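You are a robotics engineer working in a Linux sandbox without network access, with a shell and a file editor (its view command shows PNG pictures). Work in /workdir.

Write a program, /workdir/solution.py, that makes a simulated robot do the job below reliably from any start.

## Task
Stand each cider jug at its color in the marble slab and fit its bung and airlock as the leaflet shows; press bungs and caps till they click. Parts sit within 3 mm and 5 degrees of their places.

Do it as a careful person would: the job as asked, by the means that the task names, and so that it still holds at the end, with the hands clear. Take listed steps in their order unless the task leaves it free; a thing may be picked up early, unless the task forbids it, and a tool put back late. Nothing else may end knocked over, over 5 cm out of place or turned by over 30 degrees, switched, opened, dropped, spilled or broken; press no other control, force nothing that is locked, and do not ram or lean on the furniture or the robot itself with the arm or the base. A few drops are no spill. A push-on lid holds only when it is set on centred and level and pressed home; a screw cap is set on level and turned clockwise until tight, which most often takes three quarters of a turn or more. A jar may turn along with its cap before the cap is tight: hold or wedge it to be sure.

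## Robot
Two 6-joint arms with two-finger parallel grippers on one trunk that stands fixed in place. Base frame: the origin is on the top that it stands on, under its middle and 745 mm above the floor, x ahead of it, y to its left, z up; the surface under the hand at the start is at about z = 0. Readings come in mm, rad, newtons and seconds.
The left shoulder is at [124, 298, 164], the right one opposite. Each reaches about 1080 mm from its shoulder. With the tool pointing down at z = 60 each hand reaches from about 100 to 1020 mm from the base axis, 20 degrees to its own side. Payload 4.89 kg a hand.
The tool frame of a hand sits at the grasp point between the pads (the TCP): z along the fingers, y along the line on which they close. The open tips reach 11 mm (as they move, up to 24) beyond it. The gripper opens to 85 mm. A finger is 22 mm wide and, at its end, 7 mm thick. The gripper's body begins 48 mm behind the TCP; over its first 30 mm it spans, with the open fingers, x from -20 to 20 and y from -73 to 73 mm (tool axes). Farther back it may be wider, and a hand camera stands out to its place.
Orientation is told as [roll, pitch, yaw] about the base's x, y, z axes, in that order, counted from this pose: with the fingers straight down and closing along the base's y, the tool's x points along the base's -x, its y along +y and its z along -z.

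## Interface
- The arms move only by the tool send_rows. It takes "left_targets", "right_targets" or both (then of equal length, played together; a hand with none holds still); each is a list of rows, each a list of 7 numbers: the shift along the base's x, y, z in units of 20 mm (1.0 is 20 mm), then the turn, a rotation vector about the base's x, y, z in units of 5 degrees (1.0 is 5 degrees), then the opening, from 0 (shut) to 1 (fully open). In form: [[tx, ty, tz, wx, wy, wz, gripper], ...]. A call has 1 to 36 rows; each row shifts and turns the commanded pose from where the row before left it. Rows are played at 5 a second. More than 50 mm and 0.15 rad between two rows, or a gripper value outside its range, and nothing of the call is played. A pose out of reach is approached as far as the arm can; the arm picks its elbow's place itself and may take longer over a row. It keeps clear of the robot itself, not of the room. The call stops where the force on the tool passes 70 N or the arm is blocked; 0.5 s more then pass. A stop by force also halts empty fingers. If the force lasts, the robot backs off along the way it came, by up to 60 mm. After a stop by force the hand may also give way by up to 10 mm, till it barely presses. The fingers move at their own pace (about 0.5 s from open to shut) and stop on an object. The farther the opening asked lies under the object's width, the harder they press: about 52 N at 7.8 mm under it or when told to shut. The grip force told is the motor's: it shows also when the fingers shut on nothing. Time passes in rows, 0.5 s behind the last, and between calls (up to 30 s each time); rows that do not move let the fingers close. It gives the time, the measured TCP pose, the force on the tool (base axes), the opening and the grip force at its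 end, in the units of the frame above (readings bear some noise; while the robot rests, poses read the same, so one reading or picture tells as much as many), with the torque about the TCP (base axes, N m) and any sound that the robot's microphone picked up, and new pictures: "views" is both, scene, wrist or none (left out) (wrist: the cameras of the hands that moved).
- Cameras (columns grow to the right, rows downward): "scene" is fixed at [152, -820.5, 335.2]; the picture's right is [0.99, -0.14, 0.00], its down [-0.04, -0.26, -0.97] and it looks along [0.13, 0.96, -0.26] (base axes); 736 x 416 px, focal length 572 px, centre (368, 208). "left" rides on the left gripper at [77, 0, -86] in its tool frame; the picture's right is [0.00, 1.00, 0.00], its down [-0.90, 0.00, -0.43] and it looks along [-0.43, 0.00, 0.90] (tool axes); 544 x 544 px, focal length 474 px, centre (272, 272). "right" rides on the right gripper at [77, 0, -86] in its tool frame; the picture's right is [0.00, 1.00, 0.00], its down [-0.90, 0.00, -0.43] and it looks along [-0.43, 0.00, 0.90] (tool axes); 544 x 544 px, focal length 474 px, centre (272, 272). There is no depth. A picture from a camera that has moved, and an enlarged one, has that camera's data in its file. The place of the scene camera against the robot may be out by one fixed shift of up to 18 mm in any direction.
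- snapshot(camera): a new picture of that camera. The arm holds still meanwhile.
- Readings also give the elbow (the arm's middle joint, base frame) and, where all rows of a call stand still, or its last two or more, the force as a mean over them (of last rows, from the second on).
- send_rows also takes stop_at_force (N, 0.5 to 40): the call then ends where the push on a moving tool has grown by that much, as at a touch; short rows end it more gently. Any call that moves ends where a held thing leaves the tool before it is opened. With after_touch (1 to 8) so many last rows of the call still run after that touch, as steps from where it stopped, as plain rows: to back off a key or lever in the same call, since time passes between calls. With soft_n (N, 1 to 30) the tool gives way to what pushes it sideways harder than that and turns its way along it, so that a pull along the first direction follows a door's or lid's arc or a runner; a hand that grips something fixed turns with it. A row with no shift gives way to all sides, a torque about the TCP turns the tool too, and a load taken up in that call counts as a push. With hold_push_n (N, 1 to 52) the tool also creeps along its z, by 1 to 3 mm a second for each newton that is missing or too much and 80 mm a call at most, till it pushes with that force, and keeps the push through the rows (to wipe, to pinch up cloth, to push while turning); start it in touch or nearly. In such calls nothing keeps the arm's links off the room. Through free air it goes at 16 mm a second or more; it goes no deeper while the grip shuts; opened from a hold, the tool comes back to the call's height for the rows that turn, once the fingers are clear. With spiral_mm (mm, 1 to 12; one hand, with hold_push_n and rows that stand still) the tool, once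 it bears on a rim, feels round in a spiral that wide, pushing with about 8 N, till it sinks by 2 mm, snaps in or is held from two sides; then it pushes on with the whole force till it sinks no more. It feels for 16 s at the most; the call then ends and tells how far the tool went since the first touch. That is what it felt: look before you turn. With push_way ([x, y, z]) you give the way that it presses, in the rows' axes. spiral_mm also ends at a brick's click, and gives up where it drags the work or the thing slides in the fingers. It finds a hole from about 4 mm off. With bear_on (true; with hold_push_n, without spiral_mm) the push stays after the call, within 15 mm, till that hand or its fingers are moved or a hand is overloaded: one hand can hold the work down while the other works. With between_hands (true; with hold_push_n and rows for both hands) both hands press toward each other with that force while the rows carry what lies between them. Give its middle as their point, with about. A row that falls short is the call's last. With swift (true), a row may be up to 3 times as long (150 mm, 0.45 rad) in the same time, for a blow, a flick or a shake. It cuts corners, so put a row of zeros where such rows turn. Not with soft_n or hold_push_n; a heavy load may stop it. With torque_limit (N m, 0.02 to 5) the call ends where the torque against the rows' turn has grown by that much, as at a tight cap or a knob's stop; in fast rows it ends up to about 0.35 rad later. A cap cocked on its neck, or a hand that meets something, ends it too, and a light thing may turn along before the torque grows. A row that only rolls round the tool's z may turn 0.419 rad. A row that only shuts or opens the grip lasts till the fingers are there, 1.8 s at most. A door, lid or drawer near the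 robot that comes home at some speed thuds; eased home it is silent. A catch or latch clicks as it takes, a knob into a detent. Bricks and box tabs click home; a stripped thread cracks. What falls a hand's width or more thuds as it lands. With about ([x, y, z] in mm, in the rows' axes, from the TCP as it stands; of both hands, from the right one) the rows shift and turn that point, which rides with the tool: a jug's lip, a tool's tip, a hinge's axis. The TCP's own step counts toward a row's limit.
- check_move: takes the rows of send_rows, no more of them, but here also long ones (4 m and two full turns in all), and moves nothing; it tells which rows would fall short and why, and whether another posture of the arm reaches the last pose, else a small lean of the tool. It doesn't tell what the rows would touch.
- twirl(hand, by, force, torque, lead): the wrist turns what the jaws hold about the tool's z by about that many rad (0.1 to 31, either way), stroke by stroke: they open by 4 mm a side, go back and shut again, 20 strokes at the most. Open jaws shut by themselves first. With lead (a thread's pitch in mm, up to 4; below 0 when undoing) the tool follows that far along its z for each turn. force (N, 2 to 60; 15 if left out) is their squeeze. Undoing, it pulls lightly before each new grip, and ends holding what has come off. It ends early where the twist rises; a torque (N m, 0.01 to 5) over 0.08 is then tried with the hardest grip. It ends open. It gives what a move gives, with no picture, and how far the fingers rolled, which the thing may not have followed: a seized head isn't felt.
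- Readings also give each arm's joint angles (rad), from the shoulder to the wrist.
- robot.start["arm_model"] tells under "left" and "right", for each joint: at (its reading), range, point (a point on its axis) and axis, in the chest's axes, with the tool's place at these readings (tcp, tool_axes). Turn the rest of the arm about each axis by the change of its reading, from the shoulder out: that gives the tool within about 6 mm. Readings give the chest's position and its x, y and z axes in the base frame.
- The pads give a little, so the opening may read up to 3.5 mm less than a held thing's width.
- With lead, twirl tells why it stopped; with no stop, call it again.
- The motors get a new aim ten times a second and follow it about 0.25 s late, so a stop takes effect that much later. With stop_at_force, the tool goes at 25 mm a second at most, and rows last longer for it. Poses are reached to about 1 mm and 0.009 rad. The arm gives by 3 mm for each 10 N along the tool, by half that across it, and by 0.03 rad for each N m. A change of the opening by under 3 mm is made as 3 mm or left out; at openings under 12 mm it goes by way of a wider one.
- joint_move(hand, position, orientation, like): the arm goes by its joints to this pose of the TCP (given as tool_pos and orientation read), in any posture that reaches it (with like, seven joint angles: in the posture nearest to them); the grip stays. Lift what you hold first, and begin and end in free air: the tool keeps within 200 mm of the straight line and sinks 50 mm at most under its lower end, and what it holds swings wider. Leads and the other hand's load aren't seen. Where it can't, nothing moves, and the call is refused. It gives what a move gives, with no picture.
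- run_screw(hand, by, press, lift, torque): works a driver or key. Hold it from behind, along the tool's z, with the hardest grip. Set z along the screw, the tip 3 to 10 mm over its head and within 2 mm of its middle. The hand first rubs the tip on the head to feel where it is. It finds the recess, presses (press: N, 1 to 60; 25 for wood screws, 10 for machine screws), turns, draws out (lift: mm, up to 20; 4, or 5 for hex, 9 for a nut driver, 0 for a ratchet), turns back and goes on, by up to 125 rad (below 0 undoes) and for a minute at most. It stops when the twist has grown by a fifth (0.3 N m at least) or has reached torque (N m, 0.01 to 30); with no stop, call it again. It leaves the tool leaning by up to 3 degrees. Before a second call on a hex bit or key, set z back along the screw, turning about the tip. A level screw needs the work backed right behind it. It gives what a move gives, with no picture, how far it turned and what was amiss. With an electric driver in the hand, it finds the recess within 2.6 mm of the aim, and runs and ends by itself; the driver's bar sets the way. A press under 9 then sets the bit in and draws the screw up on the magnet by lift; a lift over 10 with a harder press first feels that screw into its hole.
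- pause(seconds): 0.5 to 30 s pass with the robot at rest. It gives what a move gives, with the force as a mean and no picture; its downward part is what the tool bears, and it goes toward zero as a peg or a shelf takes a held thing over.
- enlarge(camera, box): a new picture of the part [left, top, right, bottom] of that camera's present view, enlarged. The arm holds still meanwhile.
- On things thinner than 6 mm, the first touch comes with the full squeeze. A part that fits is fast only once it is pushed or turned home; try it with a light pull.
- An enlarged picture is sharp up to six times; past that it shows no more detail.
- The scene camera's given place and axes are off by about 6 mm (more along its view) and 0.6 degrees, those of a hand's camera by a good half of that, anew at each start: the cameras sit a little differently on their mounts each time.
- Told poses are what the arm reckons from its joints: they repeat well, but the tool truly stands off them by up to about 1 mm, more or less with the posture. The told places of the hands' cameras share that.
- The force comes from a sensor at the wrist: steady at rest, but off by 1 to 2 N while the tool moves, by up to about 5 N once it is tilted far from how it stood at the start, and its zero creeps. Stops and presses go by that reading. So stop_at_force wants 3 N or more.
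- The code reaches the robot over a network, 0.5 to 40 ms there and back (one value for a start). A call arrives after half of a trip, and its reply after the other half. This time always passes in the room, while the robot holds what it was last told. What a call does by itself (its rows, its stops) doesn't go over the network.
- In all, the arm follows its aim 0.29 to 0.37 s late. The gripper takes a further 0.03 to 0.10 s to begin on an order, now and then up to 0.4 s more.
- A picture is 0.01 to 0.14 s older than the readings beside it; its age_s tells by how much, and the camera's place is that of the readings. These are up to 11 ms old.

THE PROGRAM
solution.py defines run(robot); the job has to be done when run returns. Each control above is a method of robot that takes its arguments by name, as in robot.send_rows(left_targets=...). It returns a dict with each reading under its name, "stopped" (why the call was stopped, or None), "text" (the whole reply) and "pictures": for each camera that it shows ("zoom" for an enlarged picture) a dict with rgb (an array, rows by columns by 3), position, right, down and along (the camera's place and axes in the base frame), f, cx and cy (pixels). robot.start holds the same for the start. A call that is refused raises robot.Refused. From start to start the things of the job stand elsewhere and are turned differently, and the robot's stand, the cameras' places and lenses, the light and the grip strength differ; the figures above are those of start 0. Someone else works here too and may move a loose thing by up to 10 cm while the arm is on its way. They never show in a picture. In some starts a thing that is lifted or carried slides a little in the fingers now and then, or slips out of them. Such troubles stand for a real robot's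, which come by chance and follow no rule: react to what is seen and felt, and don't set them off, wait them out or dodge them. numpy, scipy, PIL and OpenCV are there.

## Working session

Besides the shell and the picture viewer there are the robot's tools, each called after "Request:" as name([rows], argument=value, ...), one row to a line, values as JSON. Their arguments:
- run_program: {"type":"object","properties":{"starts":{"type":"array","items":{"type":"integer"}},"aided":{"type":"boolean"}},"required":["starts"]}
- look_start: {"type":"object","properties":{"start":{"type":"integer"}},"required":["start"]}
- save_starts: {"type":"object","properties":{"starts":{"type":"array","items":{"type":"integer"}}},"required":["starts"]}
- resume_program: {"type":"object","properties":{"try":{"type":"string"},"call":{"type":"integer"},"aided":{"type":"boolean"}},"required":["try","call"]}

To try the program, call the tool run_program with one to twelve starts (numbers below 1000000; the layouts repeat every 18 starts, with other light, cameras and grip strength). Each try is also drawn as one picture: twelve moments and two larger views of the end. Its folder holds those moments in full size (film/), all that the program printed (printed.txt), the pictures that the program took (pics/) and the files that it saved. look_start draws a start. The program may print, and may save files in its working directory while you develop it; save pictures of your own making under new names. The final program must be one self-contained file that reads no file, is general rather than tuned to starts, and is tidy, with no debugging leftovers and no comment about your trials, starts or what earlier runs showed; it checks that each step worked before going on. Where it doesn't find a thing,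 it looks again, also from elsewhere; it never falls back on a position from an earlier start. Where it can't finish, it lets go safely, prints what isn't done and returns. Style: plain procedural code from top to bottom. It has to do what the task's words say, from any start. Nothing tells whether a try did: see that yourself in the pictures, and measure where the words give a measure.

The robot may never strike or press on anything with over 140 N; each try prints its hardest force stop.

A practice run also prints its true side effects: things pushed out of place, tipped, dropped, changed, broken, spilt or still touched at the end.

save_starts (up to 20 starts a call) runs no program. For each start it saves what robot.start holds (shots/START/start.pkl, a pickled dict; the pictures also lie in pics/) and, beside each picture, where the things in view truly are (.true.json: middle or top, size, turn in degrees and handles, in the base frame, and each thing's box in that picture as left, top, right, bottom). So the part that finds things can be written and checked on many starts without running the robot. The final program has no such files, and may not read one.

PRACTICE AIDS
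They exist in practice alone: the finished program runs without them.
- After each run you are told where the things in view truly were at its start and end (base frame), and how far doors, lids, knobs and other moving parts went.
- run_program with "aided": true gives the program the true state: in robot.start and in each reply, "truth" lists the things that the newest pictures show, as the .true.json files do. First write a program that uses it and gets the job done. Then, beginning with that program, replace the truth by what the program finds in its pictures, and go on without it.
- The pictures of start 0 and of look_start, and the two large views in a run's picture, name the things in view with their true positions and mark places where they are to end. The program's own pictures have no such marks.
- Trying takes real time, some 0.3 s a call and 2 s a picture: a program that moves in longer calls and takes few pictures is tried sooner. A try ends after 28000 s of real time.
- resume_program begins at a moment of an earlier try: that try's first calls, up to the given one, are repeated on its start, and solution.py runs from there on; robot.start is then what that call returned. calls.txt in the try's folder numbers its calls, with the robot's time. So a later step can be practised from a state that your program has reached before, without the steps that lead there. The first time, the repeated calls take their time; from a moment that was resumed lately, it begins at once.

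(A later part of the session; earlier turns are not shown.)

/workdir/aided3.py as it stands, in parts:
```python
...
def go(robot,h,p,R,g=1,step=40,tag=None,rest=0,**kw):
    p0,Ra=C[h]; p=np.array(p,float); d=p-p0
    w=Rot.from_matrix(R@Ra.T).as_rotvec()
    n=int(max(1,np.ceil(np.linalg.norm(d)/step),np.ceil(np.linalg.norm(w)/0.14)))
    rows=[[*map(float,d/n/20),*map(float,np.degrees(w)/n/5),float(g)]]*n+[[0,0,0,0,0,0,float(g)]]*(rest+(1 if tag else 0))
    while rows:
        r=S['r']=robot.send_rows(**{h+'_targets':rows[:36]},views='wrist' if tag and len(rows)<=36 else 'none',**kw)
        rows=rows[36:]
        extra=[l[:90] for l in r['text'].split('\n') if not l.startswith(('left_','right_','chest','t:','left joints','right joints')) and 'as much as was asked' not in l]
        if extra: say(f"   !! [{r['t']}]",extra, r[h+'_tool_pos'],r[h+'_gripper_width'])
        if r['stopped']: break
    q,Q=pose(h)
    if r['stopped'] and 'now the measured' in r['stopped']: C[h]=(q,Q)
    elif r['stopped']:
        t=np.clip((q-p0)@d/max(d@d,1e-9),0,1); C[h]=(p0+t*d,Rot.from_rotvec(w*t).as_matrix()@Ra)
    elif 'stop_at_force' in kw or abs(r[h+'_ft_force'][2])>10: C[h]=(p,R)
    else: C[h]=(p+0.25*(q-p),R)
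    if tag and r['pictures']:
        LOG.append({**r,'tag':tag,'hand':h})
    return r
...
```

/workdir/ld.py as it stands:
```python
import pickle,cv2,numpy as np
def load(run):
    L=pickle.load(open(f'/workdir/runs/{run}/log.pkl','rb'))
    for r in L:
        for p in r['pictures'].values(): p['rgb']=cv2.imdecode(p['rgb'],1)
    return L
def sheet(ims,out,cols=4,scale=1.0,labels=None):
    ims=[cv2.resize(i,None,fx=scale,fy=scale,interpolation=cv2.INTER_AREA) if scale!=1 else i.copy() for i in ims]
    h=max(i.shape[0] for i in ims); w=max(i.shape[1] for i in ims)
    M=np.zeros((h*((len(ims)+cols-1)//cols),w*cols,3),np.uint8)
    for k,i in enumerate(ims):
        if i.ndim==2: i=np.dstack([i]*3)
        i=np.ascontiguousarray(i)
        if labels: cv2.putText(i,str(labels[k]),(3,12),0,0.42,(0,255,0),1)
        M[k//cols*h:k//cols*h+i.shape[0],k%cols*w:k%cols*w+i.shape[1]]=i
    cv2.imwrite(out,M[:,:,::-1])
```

```bash
cd /workdir; grep -v -E " grip:" runs/015_start4/out.txt | cut -c1-150 | grep -v "push on the tool\|force" ; for s in 7 9; do echo == $s; grep -E "SLID|LOST|MOVED|LEAN|UNRE|pressed|down|thud|reach" runs/015_start$s/out.txt | cut -c1-150; done
```

```text
SLID 60.3 left jug over fwd,side,up [-0.1 -0.7 -3.1] tilt 0 dyaw -4.0 w 34.0 58.2
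SLID 63.2 left jug hover fwd,side,up [-0.4 -0.4 -3.1] tilt 0 dyaw -4.0 w 34.0 58.9
[66.8] left jug touch (seat z 157.9): p [259.3, 54.6, 158.5] F [0.9, -0.2, -5.1] w 34.0 58.7 True
     ('blue stoneware jug', [259.0, 54.0, 77.0], -106.0, 0, [6.0, 148.0]) -106.0
[98.4] right jug touch (seat z 154.8): p [289.1, 161.4, 155.8] F [0.4, -1.2, -4.2] w 34.0 58.0 True
     ('brown stoneware jug', [289.0, 160.0, 77.0], -106.0, 0, [6.0, 148.0]) -106.0
SLID 123.7 left bung over fwd,side,up [-1.4 -0.  -0.8] tilt 0 dyaw -6.0 w 24.1 22.9
SLID 127.9 left bung hover fwd,side,up [-0.9 -0.6  0.3] tilt 0 dyaw -6.0 w 32.6 59.0
[130.7] left bung touch (seat z 173.4): p [261.2, 54.7, 184.1] F [0.3, 0.1, -0.6] w 32.6 59.4 True
     ('rubber bung', [261.0, 56.0, 156.0], -106.0, 1, [142.0, 171.0])
[136.7] left bung tip touch (seat z 183.7): p [259.4, 54.3, 193.6] F [-0.4, -0.4, 0.2] w 0.0 47.1 True
   !! [144.3] ['heard: snap'] [259.5, 54.4, 183.3] 0.0
[144.3] left bung pressed 8: p [259.5, 54.4, 183.3] F [-6.5, 2.4, 31.1] w 0.0 48.7 False
     ('rubber bung', [261.0, 56.0, 146.0], -106.0, 0, [132.0, 160.0]) -106.0
[173.2] right bung touch (seat z 173.7): p [289.2, 160.6, 184.6] F [0.7, -0.6, 0.8] w 32.6 58.5 True
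     ('rubber bung', [290.0, 161.0, 156.0], -106.0, 1, [142.0, 171.0])
[179.3] right bung tip touch (seat z 183.7): p [289.2, 161.6, 194.3] F [0.8, 0.1, 2.6] w 0.0 43.2 True
[188.8] right bung pressed 10: p [289.1, 161.3, 184.0] F [1.0, -0.6, 3.2] w 0.0 42.9 True
   !! [189.6] ['stops so far: 1, the hardest at 70 N'] [288.8, 160.8, 208.8] 0.0
   !! [190.8] ['stops so far: 1, the hardest at 70 N'] [309.7, 124.7, 234.0] 55.8
     ('rubber bung', [290.0, 161.0, 146.0], -106.0, 0, [132.0, 160.0]) -106.0
   !! [192.1] ['stops so far: 1, the hardest at 70 N'] [309.4, 124.2, 329.4] 55.8
   !! [195.5] ['stops so far: 1, the hardest at 70 N'] [330.3, -400.0, 329.8] 55.8
   !! [196.8] ['stops so far: 1, the hardest at 70 N'] [279.9, 492.8, 299.2] 55.1
   !! [198.4] ['stops so far: 1, the hardest at 70 N'] [321.6, 492.3, 169.9] 55.1
   !! [200.3] ['stops so far: 1, the hardest at 70 N'] [280.4, 492.1, 169.4] 55.1
   !! [201.3] ['stops so far: 1, the hardest at 70 N'] [280.6, 492.0, 135.8] 55.1
   !! [203.7] ['stops so far: 1, the hardest at 70 N'] [279.5, 492.3, 94.0] 55.1
   !! [205.3] ['stops so far: 1, the hardest at 70 N'] [279.5, 492.3, 94.1] 32.6
   !! [206.7] ['stops so far: 1, the hardest at 70 N', 'stopped in row 4 (left hand): the held thing left the tool; the commanded pose is now the '] [
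[206.7] left chamber LOST: p [279.5, 492.1, 138.6] F [-0.1, -0.8, -0.6] w 28.9 0.2 True
     ('airlock chamber', [280.0, 492.0, 55.0], -91.0, 0, [14.0, 96.0])
   !! [208.9] ['stops so far: 1, the hardest at 70 N'] [279.5, 492.1, 138.6] 56.1
     ('airlock chamber', [280.0, 492.0, 55.0], -91.0, 0, [14.0, 96.0])
   !! [210.8] ['stops so far: 1, the hardest at 70 N'] [279.5, 492.0, 360.3] 56.1
   !! [213.0] ['stops so far: 1, the hardest at 70 N'] [309.9, 492.2, 359.7] 56.1
     ('airlock chamber', [280.0, 492.0, 55.0], -91.0, 0, [14.0, 96.0])
   !! [214.5] ['stops so far: 1, the hardest at 70 N'] [280.6, 491.8, 300.7] 56.1
   !! [216.1] ['stops so far: 1, the hardest at 70 N'] [321.9, 491.9, 170.2] 56.1
   !! [218.0] ['stops so far: 1, the hardest at 70 N'] [280.4, 491.9, 169.9] 56.1
   !! [219.0] ['stops so far: 1, the hardest at 70 N'] [279.9, 491.6, 135.9] 56.1
   !! [221.3] ['stops so far: 1, the hardest at 70 N'] [279.9, 491.8, 93.8] 55.8
   !! [223.0] ['stops so far: 1, the hardest at 70 N'] [279.9, 491.8, 94.0] 32.6
   !! [224.4] ['stops so far: 1, the hardest at 70 N'] [280.2, 492.0, 138.8] 32.6
   !! [226.3] ['stops so far: 1, the hardest at 70 N'] [280.0, 491.9, 300.2] 32.6
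   !! [230.1] ['stops so far: 1, the hardest at 70 N'] [258.7, 56.0, 299.8] 32.6
   !! [231.4] ['stops so far: 1, the hardest at 70 N'] [282.3, 19.7, 274.3] 32.6
   !! [232.4] ['stops so far: 1, the hardest at 70 N'] [260.9, 56.4, 255.4] 32.6
   !! [233.5] ['stops so far: 1, the hardest at 70 N'] [260.6, 56.3, 246.4] 32.6
   !! [237.3] ['stops so far: 1, the hardest at 70 N'] [261.3, 55.8, 206.0] 32.6
[237.3] left chamber touch (seat z 205.8): p [261.3, 55.8, 206.0] F [0.0, -0.4, 0.9] w 32.6 28.1 True
   !! [238.7] ['stops so far: 1, the hardest at 70 N'] [261.3, 55.8, 206.0] 56.1
   !! [239.8] ['stops so far: 1, the hardest at 70 N'] [261.3, 55.8, 241.3] 56.1
   !! [241.0] ['stops so far: 1, the hardest at 70 N'] [281.4, 19.9, 281.3] 56.1
     ('airlock chamber', [261.0, 56.0, 167.0], -106.0, 0, [126.0, 208.0]) -106.0
   !! [242.1] ['stops so far: 1, the hardest at 70 N'] [281.4, 19.9, 330.1] 56.1
   !! [245.5] ['stops so far: 1, the hardest at 70 N'] [330.5, 561.1, 329.6] 56.1
   !! [247.7] ['stops so far: 1, the hardest at 70 N'] [270.3, -121.9, 300.1] 55.8
   !! [249.4] ['stops so far: 1, the hardest at 70 N'] [312.8, -121.8, 170.3] 55.8
   !! [251.2] ['stops so far: 1, the hardest at 70 N'] [270.8, -121.8, 169.8] 55.8
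   !! [252.3] ['stops so far: 1, the hardest at 70 N'] [270.4, -122.6, 136.0] 55.8
   !! [254.6] ['stops so far: 1, the hardest at 70 N'] [269.9, -121.9, 93.6] 55.8
   !! [256.2] ['stops so far: 1, the hardest at 70 N'] [269.9, -121.9, 93.9] 32.6
   !! [257.7] ['stops so far: 1, the hardest at 70 N'] [270.0, -121.8, 138.8] 32.6
   !! [259.5] ['stops so far: 1, the hardest at 70 N'] [270.3, -122.4, 300.9] 32.6
   !! [262.4] ['stops so far: 1, the hardest at 70 N'] [289.1, 160.9, 299.8] 32.6
   !! [263.6] ['stops so far: 1, the hardest at 70 N'] [310.6, 123.9, 273.8] 32.6
   !! [264.7] ['stops so far: 1, the hardest at 70 N'] [289.8, 161.3, 255.8] 32.6
   !! [265.7] ['stops so far: 1, the hardest at 70 N'] [289.9, 161.4, 245.4] 32.6
   !! [269.6] ['stops so far: 1, the hardest at 70 N'] [289.5, 161.1, 205.9] 32.6
[269.6] right chamber touch (seat z 205.8): p [289.5, 161.1, 205.9] F [-0.2, -0.7, 2.2] w 32.6 27.7 True
   !! [271.0] ['stops so far: 1, the hardest at 70 N'] [290.6, 161.3, 205.6] 56.1
   !! [272.1] ['stops so far: 1, the hardest at 70 N'] [290.7, 161.1, 240.6] 56.1
   !! [273.3] ['stops so far: 1, the hardest at 70 N'] [310.9, 124.5, 282.5] 56.1
     ('airlock chamber', [290.0, 161.0, 167.0], -106.0, 0, [126.0, 208.0]) -106.0
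   !! [274.4] ['stops so far: 1, the hardest at 70 N'] [310.6, 124.1, 329.4] 56.1
   !! [277.8] ['stops so far: 1, the hardest at 70 N'] [329.9, -399.9, 329.4] 56.1
   !! [279.6] ['stops so far: 1, the hardest at 70 N'] [376.5, 362.4, 299.3] 43.9
   !! [281.3] ['stops so far: 1, the hardest at 70 N'] [418.7, 362.7, 162.6] 43.9
   !! [283.1] ['stops so far: 1, the hardest at 70 N'] [377.2, 363.1, 162.6] 43.9
   !! [284.4] ['stops so far: 1, the hardest at 70 N'] [376.9, 362.4, 88.8] 43.9
   !! [286.2] ['stops so far: 1, the hardest at 70 N'] [377.1, 362.2, 60.4] 43.9
   !! [287.8] ['stops so far: 1, the hardest at 70 N'] [377.1, 362.2, 60.5] 22.1
   !! [289.4] ['stops so far: 1, the hardest at 70 N'] [377.0, 362.0, 106.1] 22.1
   !! [291.5] ['stops so far: 1, the hardest at 70 N'] [376.9, 362.9, 300.3] 22.1
   !! [294.6] ['stops so far: 1, the hardest at 70 N'] [258.9, 55.3, 299.9] 22.1
   !! [295.8] ['stops so far: 1, the hardest at 70 N'] [282.0, 19.4, 286.5] 22.1
   !! [296.9] ['stops so far: 1, the hardest at 70 N'] [261.8, 56.3, 277.1] 22.1
   !! [297.9] ['stops so far: 1, the hardest at 70 N'] [261.6, 56.1, 266.5] 22.1
   !! [301.0] ['stops so far: 1, the hardest at 70 N'] [261.8, 55.7, 233.3] 22.1
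[301.0] left float touch (seat z 233.2): p [261.8, 55.7, 233.3] F [-0.2, -0.6, 0.5] w 22.1 33.7 False
   !! [302.4] ['stops so far: 1, the hardest at 70 N'] [261.8, 55.7, 233.3] 43.9
   !! [303.4] ['stops so far: 1, the hardest at 70 N'] [261.4, 56.1, 268.5] 43.9
   !! [304.7] ['stops so far: 1, the hardest at 70 N'] [281.8, 19.0, 281.5] 43.9
     ('airlock float', [262.0, 56.0, 182.0], -107.0, 0, [163.0, 200.0]) -106.0
   !! [305.7] ['stops so far: 1, the hardest at 70 N'] [281.8, 19.0, 330.8] 43.9
   !! [309.2] ['stops so far: 1, the hardest at 70 N'] [329.4, 559.6, 330.5] 43.9
   !! [310.6] ['stops so far: 1, the hardest at 70 N'] [369.9, -250.2, 299.2] 43.9
   !! [312.3] ['stops so far: 1, the hardest at 70 N'] [412.0, -250.7, 162.8] 43.9
   !! [314.1] ['stops so far: 1, the hardest at 70 N'] [370.4, -250.8, 162.7] 43.9
   !! [315.4] ['stops so far: 1, the hardest at 70 N'] [369.8, -249.6, 89.0] 43.9
   !! [317.1] ['stops so far: 1, the hardest at 70 N'] [370.0, -250.2, 60.8] 43.9
   !! [318.8] ['stops so far: 1, the hardest at 70 N'] [370.0, -250.2, 60.9] 22.1
   !! [320.2] ['stops so far: 1, the hardest at 70 N'] [370.2, -250.2, 106.0] 22.1
   !! [322.3] ['stops so far: 1, the hardest at 70 N'] [369.5, -250.5, 300.2] 22.1
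   !! [325.9] ['stops so far: 1, the hardest at 70 N'] [288.8, 161.1, 299.6] 22.1
SLID 325.9 right float over fwd,side,up [0.2 0.1 3.1] tilt 0 dyaw 0.0 w 22.1 33.8
   !! [327.2] ['stops so far: 1, the hardest at 70 N'] [310.9, 124.8, 286.9] 22.1
   !! [328.2] ['stops so far: 1, the hardest at 70 N'] [290.0, 161.4, 277.3] 22.1
   !! [329.3] ['stops so far: 1, the hardest at 70 N'] [290.2, 161.3, 267.1] 22.1
SLID 329.3 right float hover fwd,side,up [0.7 0.6 3.6] tilt 0 dyaw 0.0 w 22.1 34.1
   !! [330.1] ['stops so far: 1, the hardest at 70 N'] [289.3, 161.8, 263.3] 22.1
   !! [333.5] ['stops so far: 1, the hardest at 70 N'] [289.4, 161.9, 232.2] 22.1
[333.5] right float touch (seat z 229.6): p [289.4, 161.9, 232.2] F [0.1, -0.9, 2.7] w 22.1 34.0 True
   !! [334.9] ['stops so far: 1, the hardest at 70 N'] [289.4, 161.9, 232.2] 43.9
   !! [335.9] ['stops so far: 1, the hardest at 70 N'] [289.3, 161.5, 267.8] 43.9
   !! [337.2] ['stops so far: 1, the hardest at 70 N'] [310.7, 124.3, 281.8] 43.9
     ('airlock float', [291.0, 162.0, 182.0], -105.0, 0, [163.0, 200.0]) -106.0
   !! [338.2] ['stops so far: 1, the hardest at 70 N'] [310.5, 124.0, 330.1] 43.9
   !! [341.7] ['stops so far: 1, the hardest at 70 N'] [330.0, -399.0, 329.8] 43.9
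   !! [343.5] ['stops so far: 1, the hardest at 70 N'] [281.1, 355.4, 300.4] 61.9
   !! [345.4] ['stops so far: 1, the hardest at 70 N'] [323.1, 355.3, 138.4] 61.9
LEAN left ('airlock cap', [282.0, 356.0, 18.0], -91.0, 0, [12.0, 24.0]) 45 4
   !! [347.2] ['stops so far: 1, the hardest at 70 N'] [282.7, 354.6, 139.2] 61.9
   !! [348.5] ['stops so far: 1, the hardest at 70 N'] [282.4, 354.7, 64.2] 61.9
   !! [350.2] ['stops so far: 1, the hardest at 70 N'] [282.4, 354.6, 37.9] 61.9
   !! [351.8] ['stops so far: 1, the hardest at 70 N'] [282.5, 354.6, 38.1] 39.1
   !! [353.3] ['stops so far: 1, the hardest at 70 N'] [282.5, 355.1, 82.5] 39.1
   !! [355.5] ['stops so far: 1, the hardest at 70 N'] [282.6, 355.0, 300.4] 39.1
   !! [358.6] ['stops so far: 1, the hardest at 70 N'] [258.4, 54.0, 300.4] 39.1
   !! [359.8] ['stops so far: 1, the hardest at 70 N'] [281.2, 19.0, 281.7] 39.1
   !! [361.1] ['stops so far: 1, the hardest at 70 N'] [262.0, 54.6, 249.6] 39.1
   !! [362.1] ['stops so far: 1, the hardest at 70 N'] [261.8, 54.7, 239.1] 39.1
   !! [364.0] ['stops so far: 1, the hardest at 70 N'] [262.0, 54.8, 226.3] 39.1
[364.0] left cap touch (seat z 224.4): p [262.0, 54.8, 226.3] F [-0.9, 0.2, 1.4] w 39.1 57.0 True
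   !! [365.4] ['stops so far: 1, the hardest at 70 N'] [262.0, 54.8, 226.3] 62.6
   !! [366.5] ['stops so far: 1, the hardest at 70 N'] [261.9, 54.9, 261.3] 62.6
   !! [367.9] ['stops so far: 1, the hardest at 70 N'] [261.9, 56.5, 259.7] 0.0
     ('airlock cap', [261.0, 56.0, 206.0], -107.0, 0, [200.0, 212.0])
   !! [370.6] ['stops so far: 1, the hardest at 70 N'] [262.0, 56.2, 235.7] 0.0
[370.6] left cap tip touch (seat z 234.7): p [262.0, 56.2, 235.7] F [0.2, -0.4, 1.4] w 0.0 49.0 True
   !! [371.4] ['stops so far: 1, the hardest at 70 N'] [262.2, 56.1, 235.5] 0.0
   !! [372.3] ['stops so far: 1, the hardest at 70 N'] [262.0, 56.0, 235.2] 0.0
   !! [373.1] ['heard: snap', 'stops so far: 1, the hardest at 70 N'] [262.3, 55.6, 233.9] 0.0
[373.1] left cap pressed 2: p [262.3, 55.6, 233.9] F [-1.3, 1.3, 15.1] w 0.0 48.9 False
   !! [374.0] ['stops so far: 1, the hardest at 70 N'] [261.5, 56.3, 258.5] 0.0
   !! [375.2] ['stops so far: 1, the hardest at 70 N'] [281.9, 19.3, 284.2] 62.6
     ('airlock cap', [261.0, 56.0, 205.0], -107.0, 0, [199.0, 211.0]) -106.0
   !! [376.2] ['stops so far: 1, the hardest at 70 N'] [281.5, 19.6, 329.7] 62.6
   !! [379.7] ['stops so far: 1, the hardest at 70 N'] [329.0, 559.9, 329.3] 62.6
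   !! [381.1] ['stops so far: 1, the hardest at 70 N'] [274.6, -257.5, 299.0] 61.9
   !! [383.0] ['stops so far: 1, the hardest at 70 N'] [317.0, -257.4, 137.7] 61.9
   !! [384.8] ['stops so far: 1, the hardest at 70 N'] [275.3, -257.6, 137.9] 61.9
   !! [386.1] ['stops so far: 1, the hardest at 70 N'] [274.7, -257.7, 63.8] 61.9
   !! [387.8] ['stops so far: 1, the hardest at 70 N'] [274.9, -257.7, 36.5] 61.9
   !! [389.6] ['stops so far: 1, the hardest at 70 N'] [274.5, -257.7, 36.5] 39.1
   !! [391.3] ['stops so far: 1, the hardest at 70 N'] [274.6, -258.0, 82.1] 39.1
   !! [393.6] ['stops so far: 1, the hardest at 70 N'] [274.6, -257.3, 300.5] 39.1
   !! [397.2] ['stops so far: 1, the hardest at 70 N'] [288.5, 160.8, 300.3] 39.1
   !! [398.4] ['stops so far: 1, the hardest at 70 N'] [310.2, 123.8, 282.0] 39.1
   !! [399.7] ['stops so far: 1, the hardest at 70 N'] [289.8, 161.5, 248.5] 39.1
   !! [400.8] ['stops so far: 1, the hardest at 70 N'] [290.1, 161.3, 239.3] 39.1
   !! [402.9] ['stops so far: 1, the hardest at 70 N'] [290.2, 161.5, 224.7] 39.1
[402.9] right cap touch (seat z 223.7): p [290.2, 161.5, 224.7] F [0.0, -0.1, 3.0] w 39.1 57.7 True
   !! [404.4] ['stops so far: 1, the hardest at 70 N'] [290.7, 161.1, 224.4] 62.6
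   !! [405.4] ['stops so far: 1, the hardest at 70 N'] [290.6, 161.0, 259.5] 62.6
   !! [407.2] ['stops so far: 1, the hardest at 70 N'] [290.6, 161.0, 259.4] 0.0
     ('airlock cap', [291.0, 161.0, 206.0], -106.0, 0, [200.0, 212.0])
   !! [410.0] ['stops so far: 1, the hardest at 70 N'] [290.6, 161.4, 236.4] 0.0
[410.0] right cap tip touch (seat z 234.7): p [290.6, 161.4, 236.4] F [-0.2, -0.8, 2.2] w 0.0 48.8 True
   !! [410.8] ['stops so far: 1, the hardest at 70 N'] [290.6, 161.5, 236.2] 0.0
   !! [411.7] ['stops so far: 1, the hardest at 70 N'] [290.4, 161.1, 236.0] 0.0
   !! [412.5] ['heard: snap', 'stops so far: 1, the hardest at 70 N'] [290.6, 161.1, 234.6] 0.0
[412.5] right cap pressed 2: p [290.6, 161.1, 234.6] F [-1.2, -1.1, 14.4] w 0.0 48.9 False
   !! [413.4] ['stops so far: 1, the hardest at 70 N'] [290.0, 160.6, 258.7] 0.0
   !! [414.6] ['stops so far: 1, the hardest at 70 N'] [310.6, 124.2, 284.2] 62.6
     ('airlock cap', [290.0, 161.0, 205.0], -106.0, 0, [199.0, 211.0]) -106.0
   !! [415.6] ['stops so far: 1, the hardest at 70 N'] [310.5, 123.9, 329.5] 62.6
   !! [419.2] ['stops so far: 1, the hardest at 70 N'] [329.4, -399.1, 329.3] 62.6
== 7
[141.5] left bung pressed 4: p [302.3, 50.7, 183.3] F [-3.2, 3.7, 20.0] w 0.0 36.6 False
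[182.3] right bung pressed 4: p [256.2, 153.2, 183.1] F [-2.5, -3.1, 18.5] w 0.0 37.0 False
LEAN left ('airlock cap', [274.0, 329.0, 18.0], -89.0, 0, [12.0, 24.0]) 45 4
[351.9] left cap pressed 4: p [301.9, 50.7, 233.7] F [-1.9, 2.5, 27.6] w 0.0 37.0 False
[392.6] right cap pressed 3: p [256.9, 154.9, 233.7] F [-1.4, -1.9, 17.3] w 0.0 37.3 False
== 9
[141.0] left bung pressed 7: p [332.3, 133.7, 183.9] F [-6.4, 2.9, 29.9] w 0.0 53.1 False
[185.7] right bung pressed 10: p [339.9, 245.2, 183.1] F [-4.0, -6.5, 35.2] w 0.0 52.7 False
LEAN left ('airlock cap', [278.0, 414.0, 18.0], -85.0, 0, [12.0, 24.0]) 45 8
[351.9] left cap pressed 4: p [332.7, 133.3, 234.3] F [-2.1, 1.5, 27.6] w 0.0 53.0 False
[391.8] right cap pressed 3: p [341.4, 246.4, 233.9] F [-1.6, -2.7, 16.2] w 0.0 52.7 False
```

```bash
cd /workdir; grep -E "^\s+!! \[18[0-9]" runs/015_start4/out.txt | cut -c1-330; grep -n -E "^ *(9[0-9]|10[0-9]|11[0-9])[^0-9]" runs/015_start4/calls.txt | cut -c1-150 | sed -n '8,24p'; sed -i "s/'left joints','right joints'))/'left joints','right joints','stops so far'))/" aided3.py
```

```text
   !! [188.8] ['heard: snap', 'stops so far: 1, the hardest at 70 N', 'stopped in row 1 (right hand): the force on the tool passed its limit at 70 N (the reading'] [289.1, 161.3, 184.0] 0.0
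   !! [189.6] ['stops so far: 1, the hardest at 70 N'] [288.8, 160.8, 208.8] 0.0
97:97 170.2 s send_rows
98:98 171.3 s send_rows
99:99 173.2 s send_rows
100:100 174.7 s send_rows
101:101 175.7 s send_rows
102:102 177.2 s send_rows
103:103 179.3 s send_rows
104:104 180.1 s send_rows
105:105 181.0 s send_rows
106:106 181.8 s send_rows
107:107 182.7 s send_rows
108:108 183.5 s send_rows
109:109 184.3 s send_rows
110:110 185.2 s send_rows
111:111 186.0 s send_rows
112:112 186.9 s send_rows
113:113 187.7 s send_rows
```

```bash
cd /workdir
cat > v0.py <<'E'
import numpy as np, cv2
from scipy.spatial.transform import Rotation as Rot
from ld import *
def view(p,m=np.zeros(6)):
    A=np.array([p['right'],p['down'],p['along']],float)
    return dict(place=np.array(p['position'])+m[:3]@A,axes=Rot.from_rotvec(m[3:]).as_matrix()@A,f=p['f'],c=np.array([p['cx'],p['cy']])-0.5,rgb=p['rgb'])
def project(v,P):
    q=(P-v['place'])@v['axes'].T
    return v['c']+v['f']*q[...,:2]/q[...,2:]
def ortho(v,c,z,half,s,yaw=0):
    a=np.arange(-half[0],half[0],s)+s/2; b=np.arange(-half[1],half[1],s)+s/2
    u=np.array([np.cos(np.radians(yaw)),np.sin(np.radians(yaw)),0]); w=np.array([u[1],-u[0],0])
    P=np.array([c[0],c[1],z])+a[None,:,None]*u+b[:,None,None]*w
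    q=project(v,P).astype(np.float32)
    return cv2.remap(v['rgb'],q[...,0],q[...,1],cv2.INTER_CUBIC)
def tr(r,name): return [t for t in r['truth'] if name in t['name']]
E
python3 -c "
from v0 import *
L=load('012_start6')
r=L[9]; t=tr(r,'slab')[0]; v=view(r['pictures']['left'])
im=ortho(v,t['centre'],18,(150,80),0.25,t['yaw'])
for x in range(-140,141,10): cv2.line(im,(int((x+150)*4),310),(int((x+150)*4),330 if x%50 else 345),(0,255,0),1)
for y in range(-70,71,10): cv2.line(im,(590,int((y+80)*4)),(610,int((y+80)*4)),(0,255,0),1)
cv2.imwrite('/tmp/a.png',im[:,:,::-1])
g=im[:,:,0].astype(float)
for nm,line,o in (('along',g[280:300].mean(0),150),('acrossL',g[:,165:195].mean(1),80),('acrossR',g[:,1005:1035].mean(1),80)):
    d=np.abs(np.gradient(line)); pk=[round(i/4-o+.125,1) for i in range(1,len(d)-1) if d[i]>4 and d[i]==d[max(0,i-6):i+7].max()]
    print(nm,pk)
"
```

```text
along [-130.9, -123.1, -108.9, -99.4, -94.6, -18.1, -2.4, 2.6, 16.1, 90.6, 94.4, 107.9, 121.1, 128.9]
acrossL [-64.4, 72.1]
acrossR [-64.9, 71.6]
```

View /tmp/a.png

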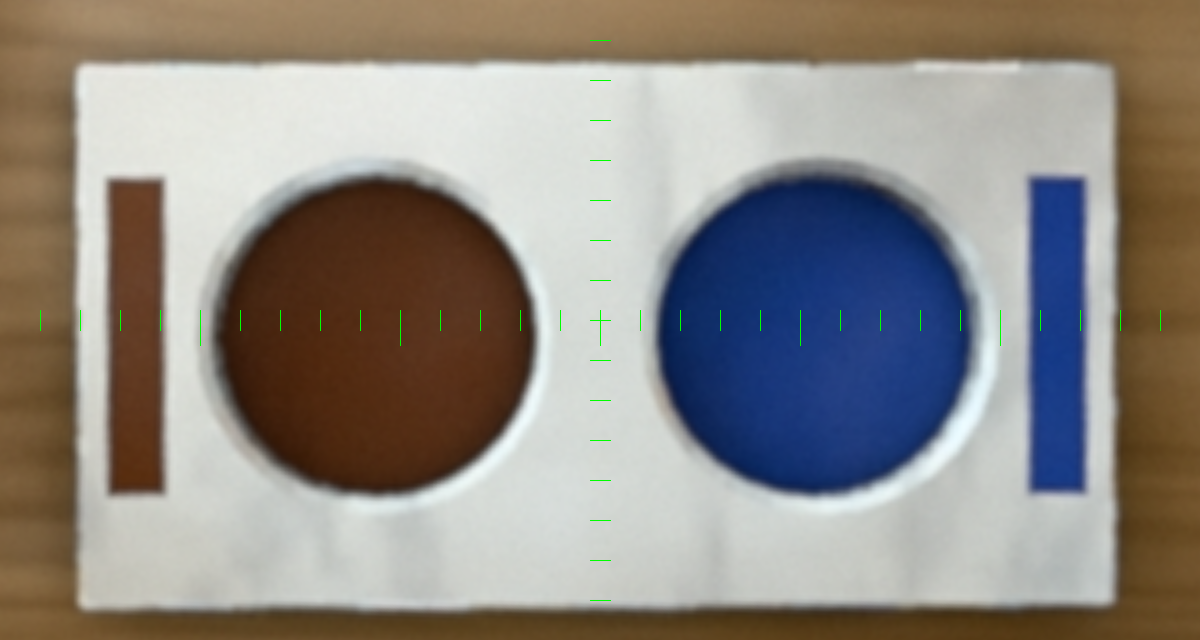

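```bash
cd /workdir; cat > cstat.py <<'E'
from v0 import *
import glob,collections
D=collections.defaultdict(list)
def samp(v,c,z,r0,r1):
    a=np.linspace(0,6.28,40)[:,None]; rr=np.linspace(r0,r1,5)[None]
    P=np.stack([c[0]+rr*np.cos(a),c[1]+rr*np.sin(a),z+0*a*rr],-1); q=project(v,P).reshape(-1,2)
    if q.min()<0 or q[:,0].max()>543 or q[:,1].max()>350: return None
    return np.median(v['rgb'][q[:,1].round().astype(int),q[:,0].round().astype(int)],0)
for run in sorted(glob.glob('runs/012*')+glob.glob('runs/015*')):
    for r in load(run[5:]):
        if not (r['tag'] in('board','slab','cal') or 'pick look' in r['tag']): continue
        v=view(r['pictures'][r['hand']])
        for t in r['truth']:
            n=t['name']; c=np.array(t['centre'],float); z=t['foot_top_z'][1]
            if t['tilt'] or (z>100 and 'jug' not in n) or (z<150 and 'stoneware' in n): continue
            u=np.array([np.cos(np.radians(t['yaw'])),np.sin(np.radians(t['yaw'])),0])
            L={'airlock cap':[('cap',c,z,0,10)],'rubber bung':[('bung',c,z,10,12)],'airlock float':[('float',c,z,0,5)],'airlock chamber':[('chamber',c,z-20,0,9)],
               'blue stoneware jug':[('bluejug',c,110,25,30),('bluemouth',c,z,0,5)],'brown stoneware jug':[('brownjug',c,110,25,30),('brownmouth',c,z,0,5)]}.get(n,[])
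            if 'slab' in n and r['tag'] in('slab','cal'): L=[('bluedisc',c+55*u,6,0,30),('browndisc',c-55*u,6,0,30),('marble',c,18,0,8),('table',c+np.array([-130,0,0]),0,0,15)]
            if 'board' in n: L=[('board',c+20*u,12,0,8)]
            for k,*a in L:
                s=samp(v,*a)
                if s is not None: D[k].append(s)
for k,s in D.items():
    s=np.array(s)+8.; a=np.log(s[:,0]/s[:,1]); b=np.log(s[:,1]/s[:,2]); p=lambda x:np.percentile(x,[1,10,50,90,99]).round(2)
    print(k.ljust(10),len(s),'a',p(a),'b',p(b),'max',p(s.max(1)-8).astype(int))
E
python3 cstat.py
```

```text
Traceback (most recent call last):
  File "/workdir/cstat.py", line 14, in <module>
    n=t['name']; c=np.array(t['centre'],float); z=t['foot_top_z'][1]
                                                  ~^^^^^^^^^^^^^^
KeyError: 'foot_top_z'
```

```bash
cd /workdir; sed -i "s/for t in r\['truth'\]:/for t in [t for t in r['truth'] if 'foot_top_z' in t]:/" cstat.py; python3 cstat.py
```

```text
chamber    69 a [-0.13 -0.04  0.06  0.14  0.24] b [-0.05 -0.01  0.07  0.15  0.24] max [ 91 107 137 165 200]
float      70 a [-0.04 -0.02  0.03  0.1   0.25] b [-0.01  0.01  0.06  0.09  0.22] max [ 89 189 220 254 255]
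bung       56 a [0.35 0.44 0.49 0.57 0.61] b [0.85 0.91 1.1  1.31 1.44] max [120 131 159 197 226]
cap        104 a [1.25 1.49 1.6  1.74 1.81] b [0.56 0.68 0.9  1.07 1.21] max [131 148 176 208 230]
board      112 a [0.2  0.22 0.29 0.37 0.41] b [0.27 0.3  0.39 0.57 0.68] max [ 99 128 177 222 245]
browndisc  108 a [0.46 0.51 0.56 0.62 0.68] b [0.32 0.53 0.76 1.03 1.19] max [ 71  74  89 105 123]
marble     108 a [-0.02 -0.01  0.02  0.09  0.12] b [0.01 0.02 0.05 0.1  0.15] max [174 185 215 239 255]
table      72 a [0.18 0.19 0.23 0.28 0.36] b [0.3  0.32 0.42 0.47 0.51] max [108 119 139 166 186]
bluedisc   106 a [-0.85 -0.69 -0.53 -0.27 -0.11] b [-0.81 -0.78 -0.72 -0.65 -0.54] max [ 98 107 116 137 155]
bluejug    9 a [-0.88 -0.79 -0.55 -0.45 -0.44] b [-0.77 -0.77 -0.71 -0.63 -0.56] max [ 92  92 104 119 123]
bluemouth  11 a [-1.2  -0.12 -0.12  0.12  0.12] b [-1.06 -1.01 -0.44 -0.12 -0.12] max [ 1  1  6 18 56]
brownjug   9 a [0.49 0.54 0.6  0.62 0.64] b [0.73 0.87 1.17 1.35 1.38] max [67 67 77 80 87]
brownmouth 10 a [0.51 0.72 0.81 1.04 1.13] b [0.   0.   0.   0.27 0.65] max [ 5  8 11 20 27]
```

```bash
cd /workdir; cat > vis.py <<'E'
import cv2
import numpy as np
from scipy.optimize import least_squares
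from scipy.spatial.transform import Rotation

UP = np.array([0.0, 0.0, 1.0])


def heading(yaw):
    return np.array([np.cos(np.radians(yaw)), np.sin(np.radians(yaw)), 0.0])


def wrap(angle):
    return (angle + 180) % 360 - 180


def ramp(values, low, high):
    return np.clip((values - low) / (high - low), 0, 1)


def mounted(picture, mount):
    axes = np.array([picture["right"], picture["down"], picture["along"]], float)
    return {"place": np.array(picture["position"], float) + mount[:3] @ axes,
            "axes": Rotation.from_rotvec(mount[3:]).as_matrix() @ axes,
            "f": picture["f"], "centre": np.array([picture["cx"], picture["cy"]]) - 0.5}


def make_view(picture, mount):
    rgb = cv2.GaussianBlur(np.asarray(picture["rgb"], np.float32), (0, 0), 0.8)
    red, green, blue = np.moveaxis(np.log(rgb + 8), 2, 0)
    a, b, light = red - green, green - blue, rgb.max(axis=2)
    light = light / np.percentile(light, 70)
    lit = ramp(light, 0.15, 0.3)
    grey = ramp(np.abs(a) + np.abs(b), 0.55, 0.25)
    colours = {"blue": ramp(b, -0.2, -0.45) * ramp(a, 0.15, -0.05),
               "brown": ramp(a, 0.36, 0.48) * ramp(a, 1.15, 0.9) * ramp(light, 0.95, 0.75) * ramp(light, 0.08, 0.16),
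               "orange": ramp(a + b, 0.95, 1.3) * ramp(a, 1.0, 0.8) * ramp(light, 0.45, 0.65),
               "red": ramp(a, 0.8, 1.15) * lit,
               "grey": grey * lit,
               "white": grey * ramp(light, 0.6, 0.95),
               "dark": ramp(light, 0.4, 0.15)}
    return {**mounted(picture, mount), "picture": picture, "rgb": rgb, "colours": colours}


def project(view, points):
    local = (points - view["place"]) @ view["axes"].T
    return view["centre"] + view["f"] * local[..., :2] / np.maximum(local[..., 2:], 1.0)


def sample(image, pixels):
    pixels = pixels.astype(np.float32)
    return cv2.remap(image, pixels[..., 0], pixels[..., 1], cv2.INTER_LINEAR)


def candidates(view, pattern, near, reach, count=3):
    """Best places for a pattern of coloured rings, each (height, inner, outer, colour, weight)."""
    cell = 1.5
    half = int((reach + max(ring[2] for ring in pattern)) / cell) + 1
    grid = np.stack(np.meshgrid(*[np.arange(-half, half + 1) * cell] * 2), axis=-1)
    score = 0
    for height, inner, outer, colour, weight in pattern:
        plane = np.dstack([grid + near[:2], np.full(grid.shape[:2], near[2] + height)])
        size = int(outer / cell)
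        radius = np.linalg.norm(grid, axis=2)[half - size:half + size + 1, half - size:half + size + 1]
        ring = ((radius >= inner) & (radius <= outer)).astype(np.float32)
        score = score + weight * cv2.filter2D(sample(view["colours"][colour], project(view, plane)), -1, ring / ring.sum())
    score[np.linalg.norm(grid, axis=2) > reach] = -1
    found = []
    for _ in range(count):
        best = np.unravel_index(score.argmax(), score.shape)
        found.append((near + [*grid[best], 0], float(score[best])))
        score[np.linalg.norm(grid - grid[best], axis=2) < 25] = -1
    return found


def contrast(view, pixels, normals, offsets):
    """Relative change of colour across an outline, at offsets (px) along its normals."""
    at = pixels[:, None] + offsets[..., None] * normals[:, None]
    before, after = sample(view["rgb"], at - normals[:, None]), sample(view["rgb"], at + normals[:, None])
    inside = ((at > 2) & (at < 2 * view["centre"] - 2)).all(axis=2)
    change = np.linalg.norm(after - before, axis=2) * inside
    level = np.linalg.norm(after + before, axis=2) / 2
    return change / (level.mean(axis=1, keepdims=True) + 30), inside.all(axis=1)


def fit_outline(view, outline, guess, spread, search=8):
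    """Fits outline(values) -> (points, tangents) to the picture's edges."""
    guess, spread = np.array(guess, float), np.array(spread, float)
    values = guess.copy()
    for reach in (search, 3, 2, 1.5, 1.5):
        points, tangents = outline(values)
        pixels = project(view, points)
        along = project(view, points + 0.1 * tangents) - pixels
        normals = along[:, ::-1] * [1, -1] / np.linalg.norm(along, axis=1, keepdims=True)
        slopes = np.stack([((project(view, outline(values + step)[0]) - pixels) * normals).sum(axis=1)
                           for step in np.diag(spread * 0.01)], axis=1) * 100
        offsets = np.arange(-reach, reach + 0.1, 0.25)
        change, inside = contrast(view, pixels, normals, offsets[None])
        if inside.sum() < 12:
            return {"values": guess, "support": 0.0}
        if reach == search:
            shifts = np.stack(np.meshgrid(offsets[::2], offsets[::2]), axis=-1).reshape(-1, 2)
            shifts = shifts[np.linalg.norm(shifts, axis=1) <= reach]
            index = np.round((normals @ shifts.T + reach) * 4).astype(int)
            votes = np.tanh(np.take_along_axis(change, index, axis=1) / 0.25)[inside].sum(axis=0)
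            miss, trust = normals @ shifts[votes.argmax()], inside * 1.0
        else:
            best = change.argmax(axis=1)
            miss = offsets[best]
            trust = inside * (np.abs(miss) < reach) * ramp(change.max(axis=1), 0.02, 0.1)
        step, weight = np.zeros(len(values)), trust
        for _ in range(5):
            step = np.linalg.solve(slopes.T @ (slopes * weight[:, None]) + np.eye(len(values)),
                                   slopes.T @ (weight * miss) + (guess - values) / spread)
            weight = trust / (1 + ((miss - slopes @ step) / 0.6) ** 2)
        values = values + step * spread
    good = trust * (np.abs(miss - slopes @ step) < 0.8)
    return {"values": values, "support": good.sum() / max(inside.sum(), 0.5 * len(inside)), "good": good,
            "edges": pixels + miss[:, None] * normals, "normals": normals}


def slab_outline(values):
    """The two colour bars and the long sides of the slab at (x, y, z, yaw)."""
    lines = [((-130, side), (130, side), 26) for side in (-68, 68)]
    for end in (-1, 1):
        lines += [((end * x, -38), (end * x, 38), 20) for x in (108, 122)]
        lines += [((end * 110, y), (end * 120, y), 8) for y in (-39.5, 39.5)]
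    axes = np.array([heading(values[3]), heading(values[3] + 90)])
    points = np.concatenate([np.linspace(start, stop, count) for start, stop, count in lines])
    tangents = np.concatenate([np.tile(np.sign(np.subtract(stop, start)), (count, 1)) for start, stop, count in lines])
    return values[:3] + points @ axes, tangents @ axes


def find_slab(view, colour, near, reach):
    """Finds the slab by its empty recess of one colour; its yaw points to the blue end."""
    pattern = [(-12, 0, 36, colour, 0.5), (0, 46, 52, "white", 0.5)]
    recess, score = candidates(view, pattern, np.array([near[0], near[1], 18.0]), reach, 1)[0]
    if score < 0.7:
        return None
    yaws = np.arange(0, 360, 1.0)
    spots = np.array([[recess + 60 * heading(yaw) + side * heading(yaw + 90) for side in range(-38, 39, 4)] for yaw in yaws])
    bar = sample(view["colours"][colour], project(view, spots)).mean(axis=1)
    bar -= sample(view["colours"]["white"], project(view, spots)).mean(axis=1)
    end = yaws[np.convolve(np.tile(bar, 3), np.ones(9), "same")[360:720].argmax()]
    yaw = wrap(end if colour == "blue" else end + 180)
    fits = [fit_outline(view, slab_outline, [*(recess - 55 * heading(end + turn)), yaw + turn], [4, 4, 4, 3]) for turn in (-3, 0, 3)]
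    fit = max(fits, key=lambda fit: fit["support"])
    return fit if fit["support"] > 0.4 else None


def solve_mount(sightings):
    """The camera's true seat on the hand, from views of the slab from several sides."""
    def misses(unknown):
        points = slab_outline([*unknown[6:8], 18.0, unknown[8]])[0]
        rows = [((project(mounted(picture, unknown[:6]), points) - fit["edges"]) * fit["normals"]).sum(axis=1) * fit["good"]
                for picture, fit in sightings]
        return np.concatenate(rows + [unknown[:3] / 1.0, unknown[3:6] / 0.002])
    start = np.concatenate([np.zeros(6), sightings[0][1]["values"][[0, 1, 3]]])
    result = least_squares(misses, start, x_scale=[1, 1, 1, 0.003, 0.003, 0.003, 1, 1, 0.3])
    return result.x[:6], result.x[6:], np.sqrt(np.mean(result.fun ** 2))
E
cat > t1.py <<'E'
from vis import *
from ld import load
import glob,pickle,time
M={}
for run in sorted(glob.glob('runs/012*')+glob.glob('runs/015*')):
    L=load(run[5:])
    for h in('left','right'):
        S=[];sup=[]
        for r in L:
            if r['hand']==h and r['tag'] in('slab','cal'):
                t=[t for t in r['truth'] if 'slab' in t['name']][0]
                v=make_view(r['pictures'][h],np.zeros(6))
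                f=find_slab(v,'blue',[300,90],220) or find_slab(v,'brown',[300,90],220)
                sup.append(f and round(f['support'],2))
                if f: S.append((r['pictures'][h],f))
        m,s,rms=solve_mount(S); M[run[5:],h]=m
        print(run[5:],h[0],m[:3].round(1),np.degrees(m[3:]).round(2),(s-[*t['centre'][:2],t['yaw']]).round(1),round(rms,2),[x and float(x) for x in sup])
pickle.dump(M,open('mounts.pkl','wb'))
E
time python3 t1.py
```

```text
012_start1 l [-1.4 -2.9  9.5] [0.08 0.06 0.04] [-0.5 -0.3  0.2] 0.5 [0.99, 0.96, 0.98, 0.94, 0.45, 0.88, None]
012_start1 r [-4.7 -2.9  2.6] [-0.18  0.4   0.01] [0.5 0.1 0. ] 0.48 [1.0, 0.99, 0.94, 0.93, 0.86, 0.7, 0.86]
012_start2 l [-3.   0.9  3.6] [-0.19  0.09  0.07] [ 0.6 -0.4  0.2] 0.49 [0.96, 0.87, 0.9, 0.84, 0.51, 0.6, 0.56]
012_start2 r [0.1 0.1 6.9] [ 0.21  0.23 -0.1 ] [ 0.1 -0.4 -0.1] 0.51 [0.98, 0.92, 0.97, 0.96, 0.77, 0.67, 0.79]
012_start3 l [-3.3  1.  -0.3] [ 0.08 -0.06 -0.27] [-1.2 -0.3  0.4] 0.48 [0.97, 0.95, 0.89, 0.93, 0.63, 0.72, 0.67]
012_start3 r [-0.6  3.4 -1.2] [ 0.17 -0.19 -0.51] [-0.4  0.1  0.3] 0.51 [0.97, 0.93, 0.96, 0.9, 0.73, 0.76, 0.73]
012_start4 l [-0.3  0.3  2.4] [-0.15  0.1   0.47] [0.4 1.6 0.6] 0.45 [0.98, 0.96, 0.99, 0.97, 0.78, 0.79, 0.77]
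012_start4 r [ 2.8 -1.5 -3.7] [ 0.16  0.29 -0.27] [-1.1  0.2  0.6] 0.51 [0.95, 0.9, 0.88, 0.95, 0.7, 0.69, 0.7]
012_start5 l [ 3.6 -1.9  1.6] [-0.11 -0.21  0.46] [ 1.7 -0.7  0.3] 0.48 [0.99, 0.99, 0.98, 0.99, 0.65, 0.85, 0.79]
012_start5 r [-2.3  1.3  6.2] [-0.21  0.36 -0.09] [ 0.5 -0.1 -0.3] 0.5 [0.98, 0.9, 0.94, 0.89, 0.65, 0.58, 0.79]
012_start6 l [ 1.4  4.1 -0.2] [ 0.    0.1  -0.12] [ 0.2  1.1 -0. ] 0.36 [0.99, 0.98, 0.99, 1.0, 0.84, 0.84, 0.83]
012_start6 r [-7.8  0.8 10.1] [ 0.12 -1.39  3.17] [0.4 0.2 3.1] 1.45 [0.42, 0.85, 0.74, 0.86, 0.68, 0.55, None]
015_start4 l [-0.2  0.6  2.4] [-0.19  0.1   0.41] [0.7 1.7 0.5] 0.42 [0.99, 0.91, 0.8, 0.97]
015_start4 r [ 0.9 -1.8 -3.3] [ 0.2   0.05 -0.39] [-1.2  0.3  0.4] 0.51 [0.97, 0.88, 0.69, 0.94]
015_start7 l [-0.1 -0.9 -2.6] [-0.06 -0.07  0.15] [0.1 1.7 0.5] 0.46 [0.98, 0.93, 0.81, 0.96]
015_start7 r [-0.3 -0.2  4.9] [-0.06  0.13 -0.13] [-0.6 -0.   0.3] 0.41 [0.99, 0.95, 0.8, 0.98]
015_start9 l [ 4.4 -0.3 -3.5] [-0.19 -0.06  0.05] [ 0.2  1.  -0. ] 0.43 [0.94, 0.86, 0.66, 0.84]
015_start9 r [-11.9  -8.5  -4.1] [ 0.31 -1.49 -1.02] [-2.8 -0.  -0.7] 1.91 [0.55, 0.58, 0.58, 0.53]
real	0m16.028s
user	0m17.122s
sys	0m0.252s
```

```bash
cd /workdir; cat > t2.py <<'E'
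from vis import *
from ld import *
import pickle
M=pickle.load(open('mounts.pkl','rb'))
ims=[];lab=[]
def draw(v,f,outline):
    im=cv2.resize(v['picture']['rgb'],None,fx=2,fy=2,interpolation=cv2.INTER_CUBIC)
    if f:
        for p,g in zip(project(v,outline(f['values'])[0]),f['good']): cv2.circle(im,tuple(int(x*16) for x in (p*2+.5).clip(-999,9999)),24,(0,255,0) if g>0.5 else (255,0,255),-1,cv2.LINE_AA,4)
    return im
for run,h,ks in (('012_start6','right',(0,)),('015_start9','right',(0,)),('012_start1','left',(4,5))):
    L=[r for r in load(run) if r['hand']==h and r['tag'] in('slab','cal')]
    for k in ks:
        v=make_view(L[k]['pictures'][h],np.zeros(6)); f=find_slab(v,'blue',[300,90],220) or find_slab(v,'brown',[300,90],220)
        ims.append(draw(v,f,slab_outline)[:800]); lab.append(f and f['values'].round(1))
sheet(ims,'/tmp/a.png',2,0.8,lab)
E
python3 t2.py
```

```text
(no output)
```

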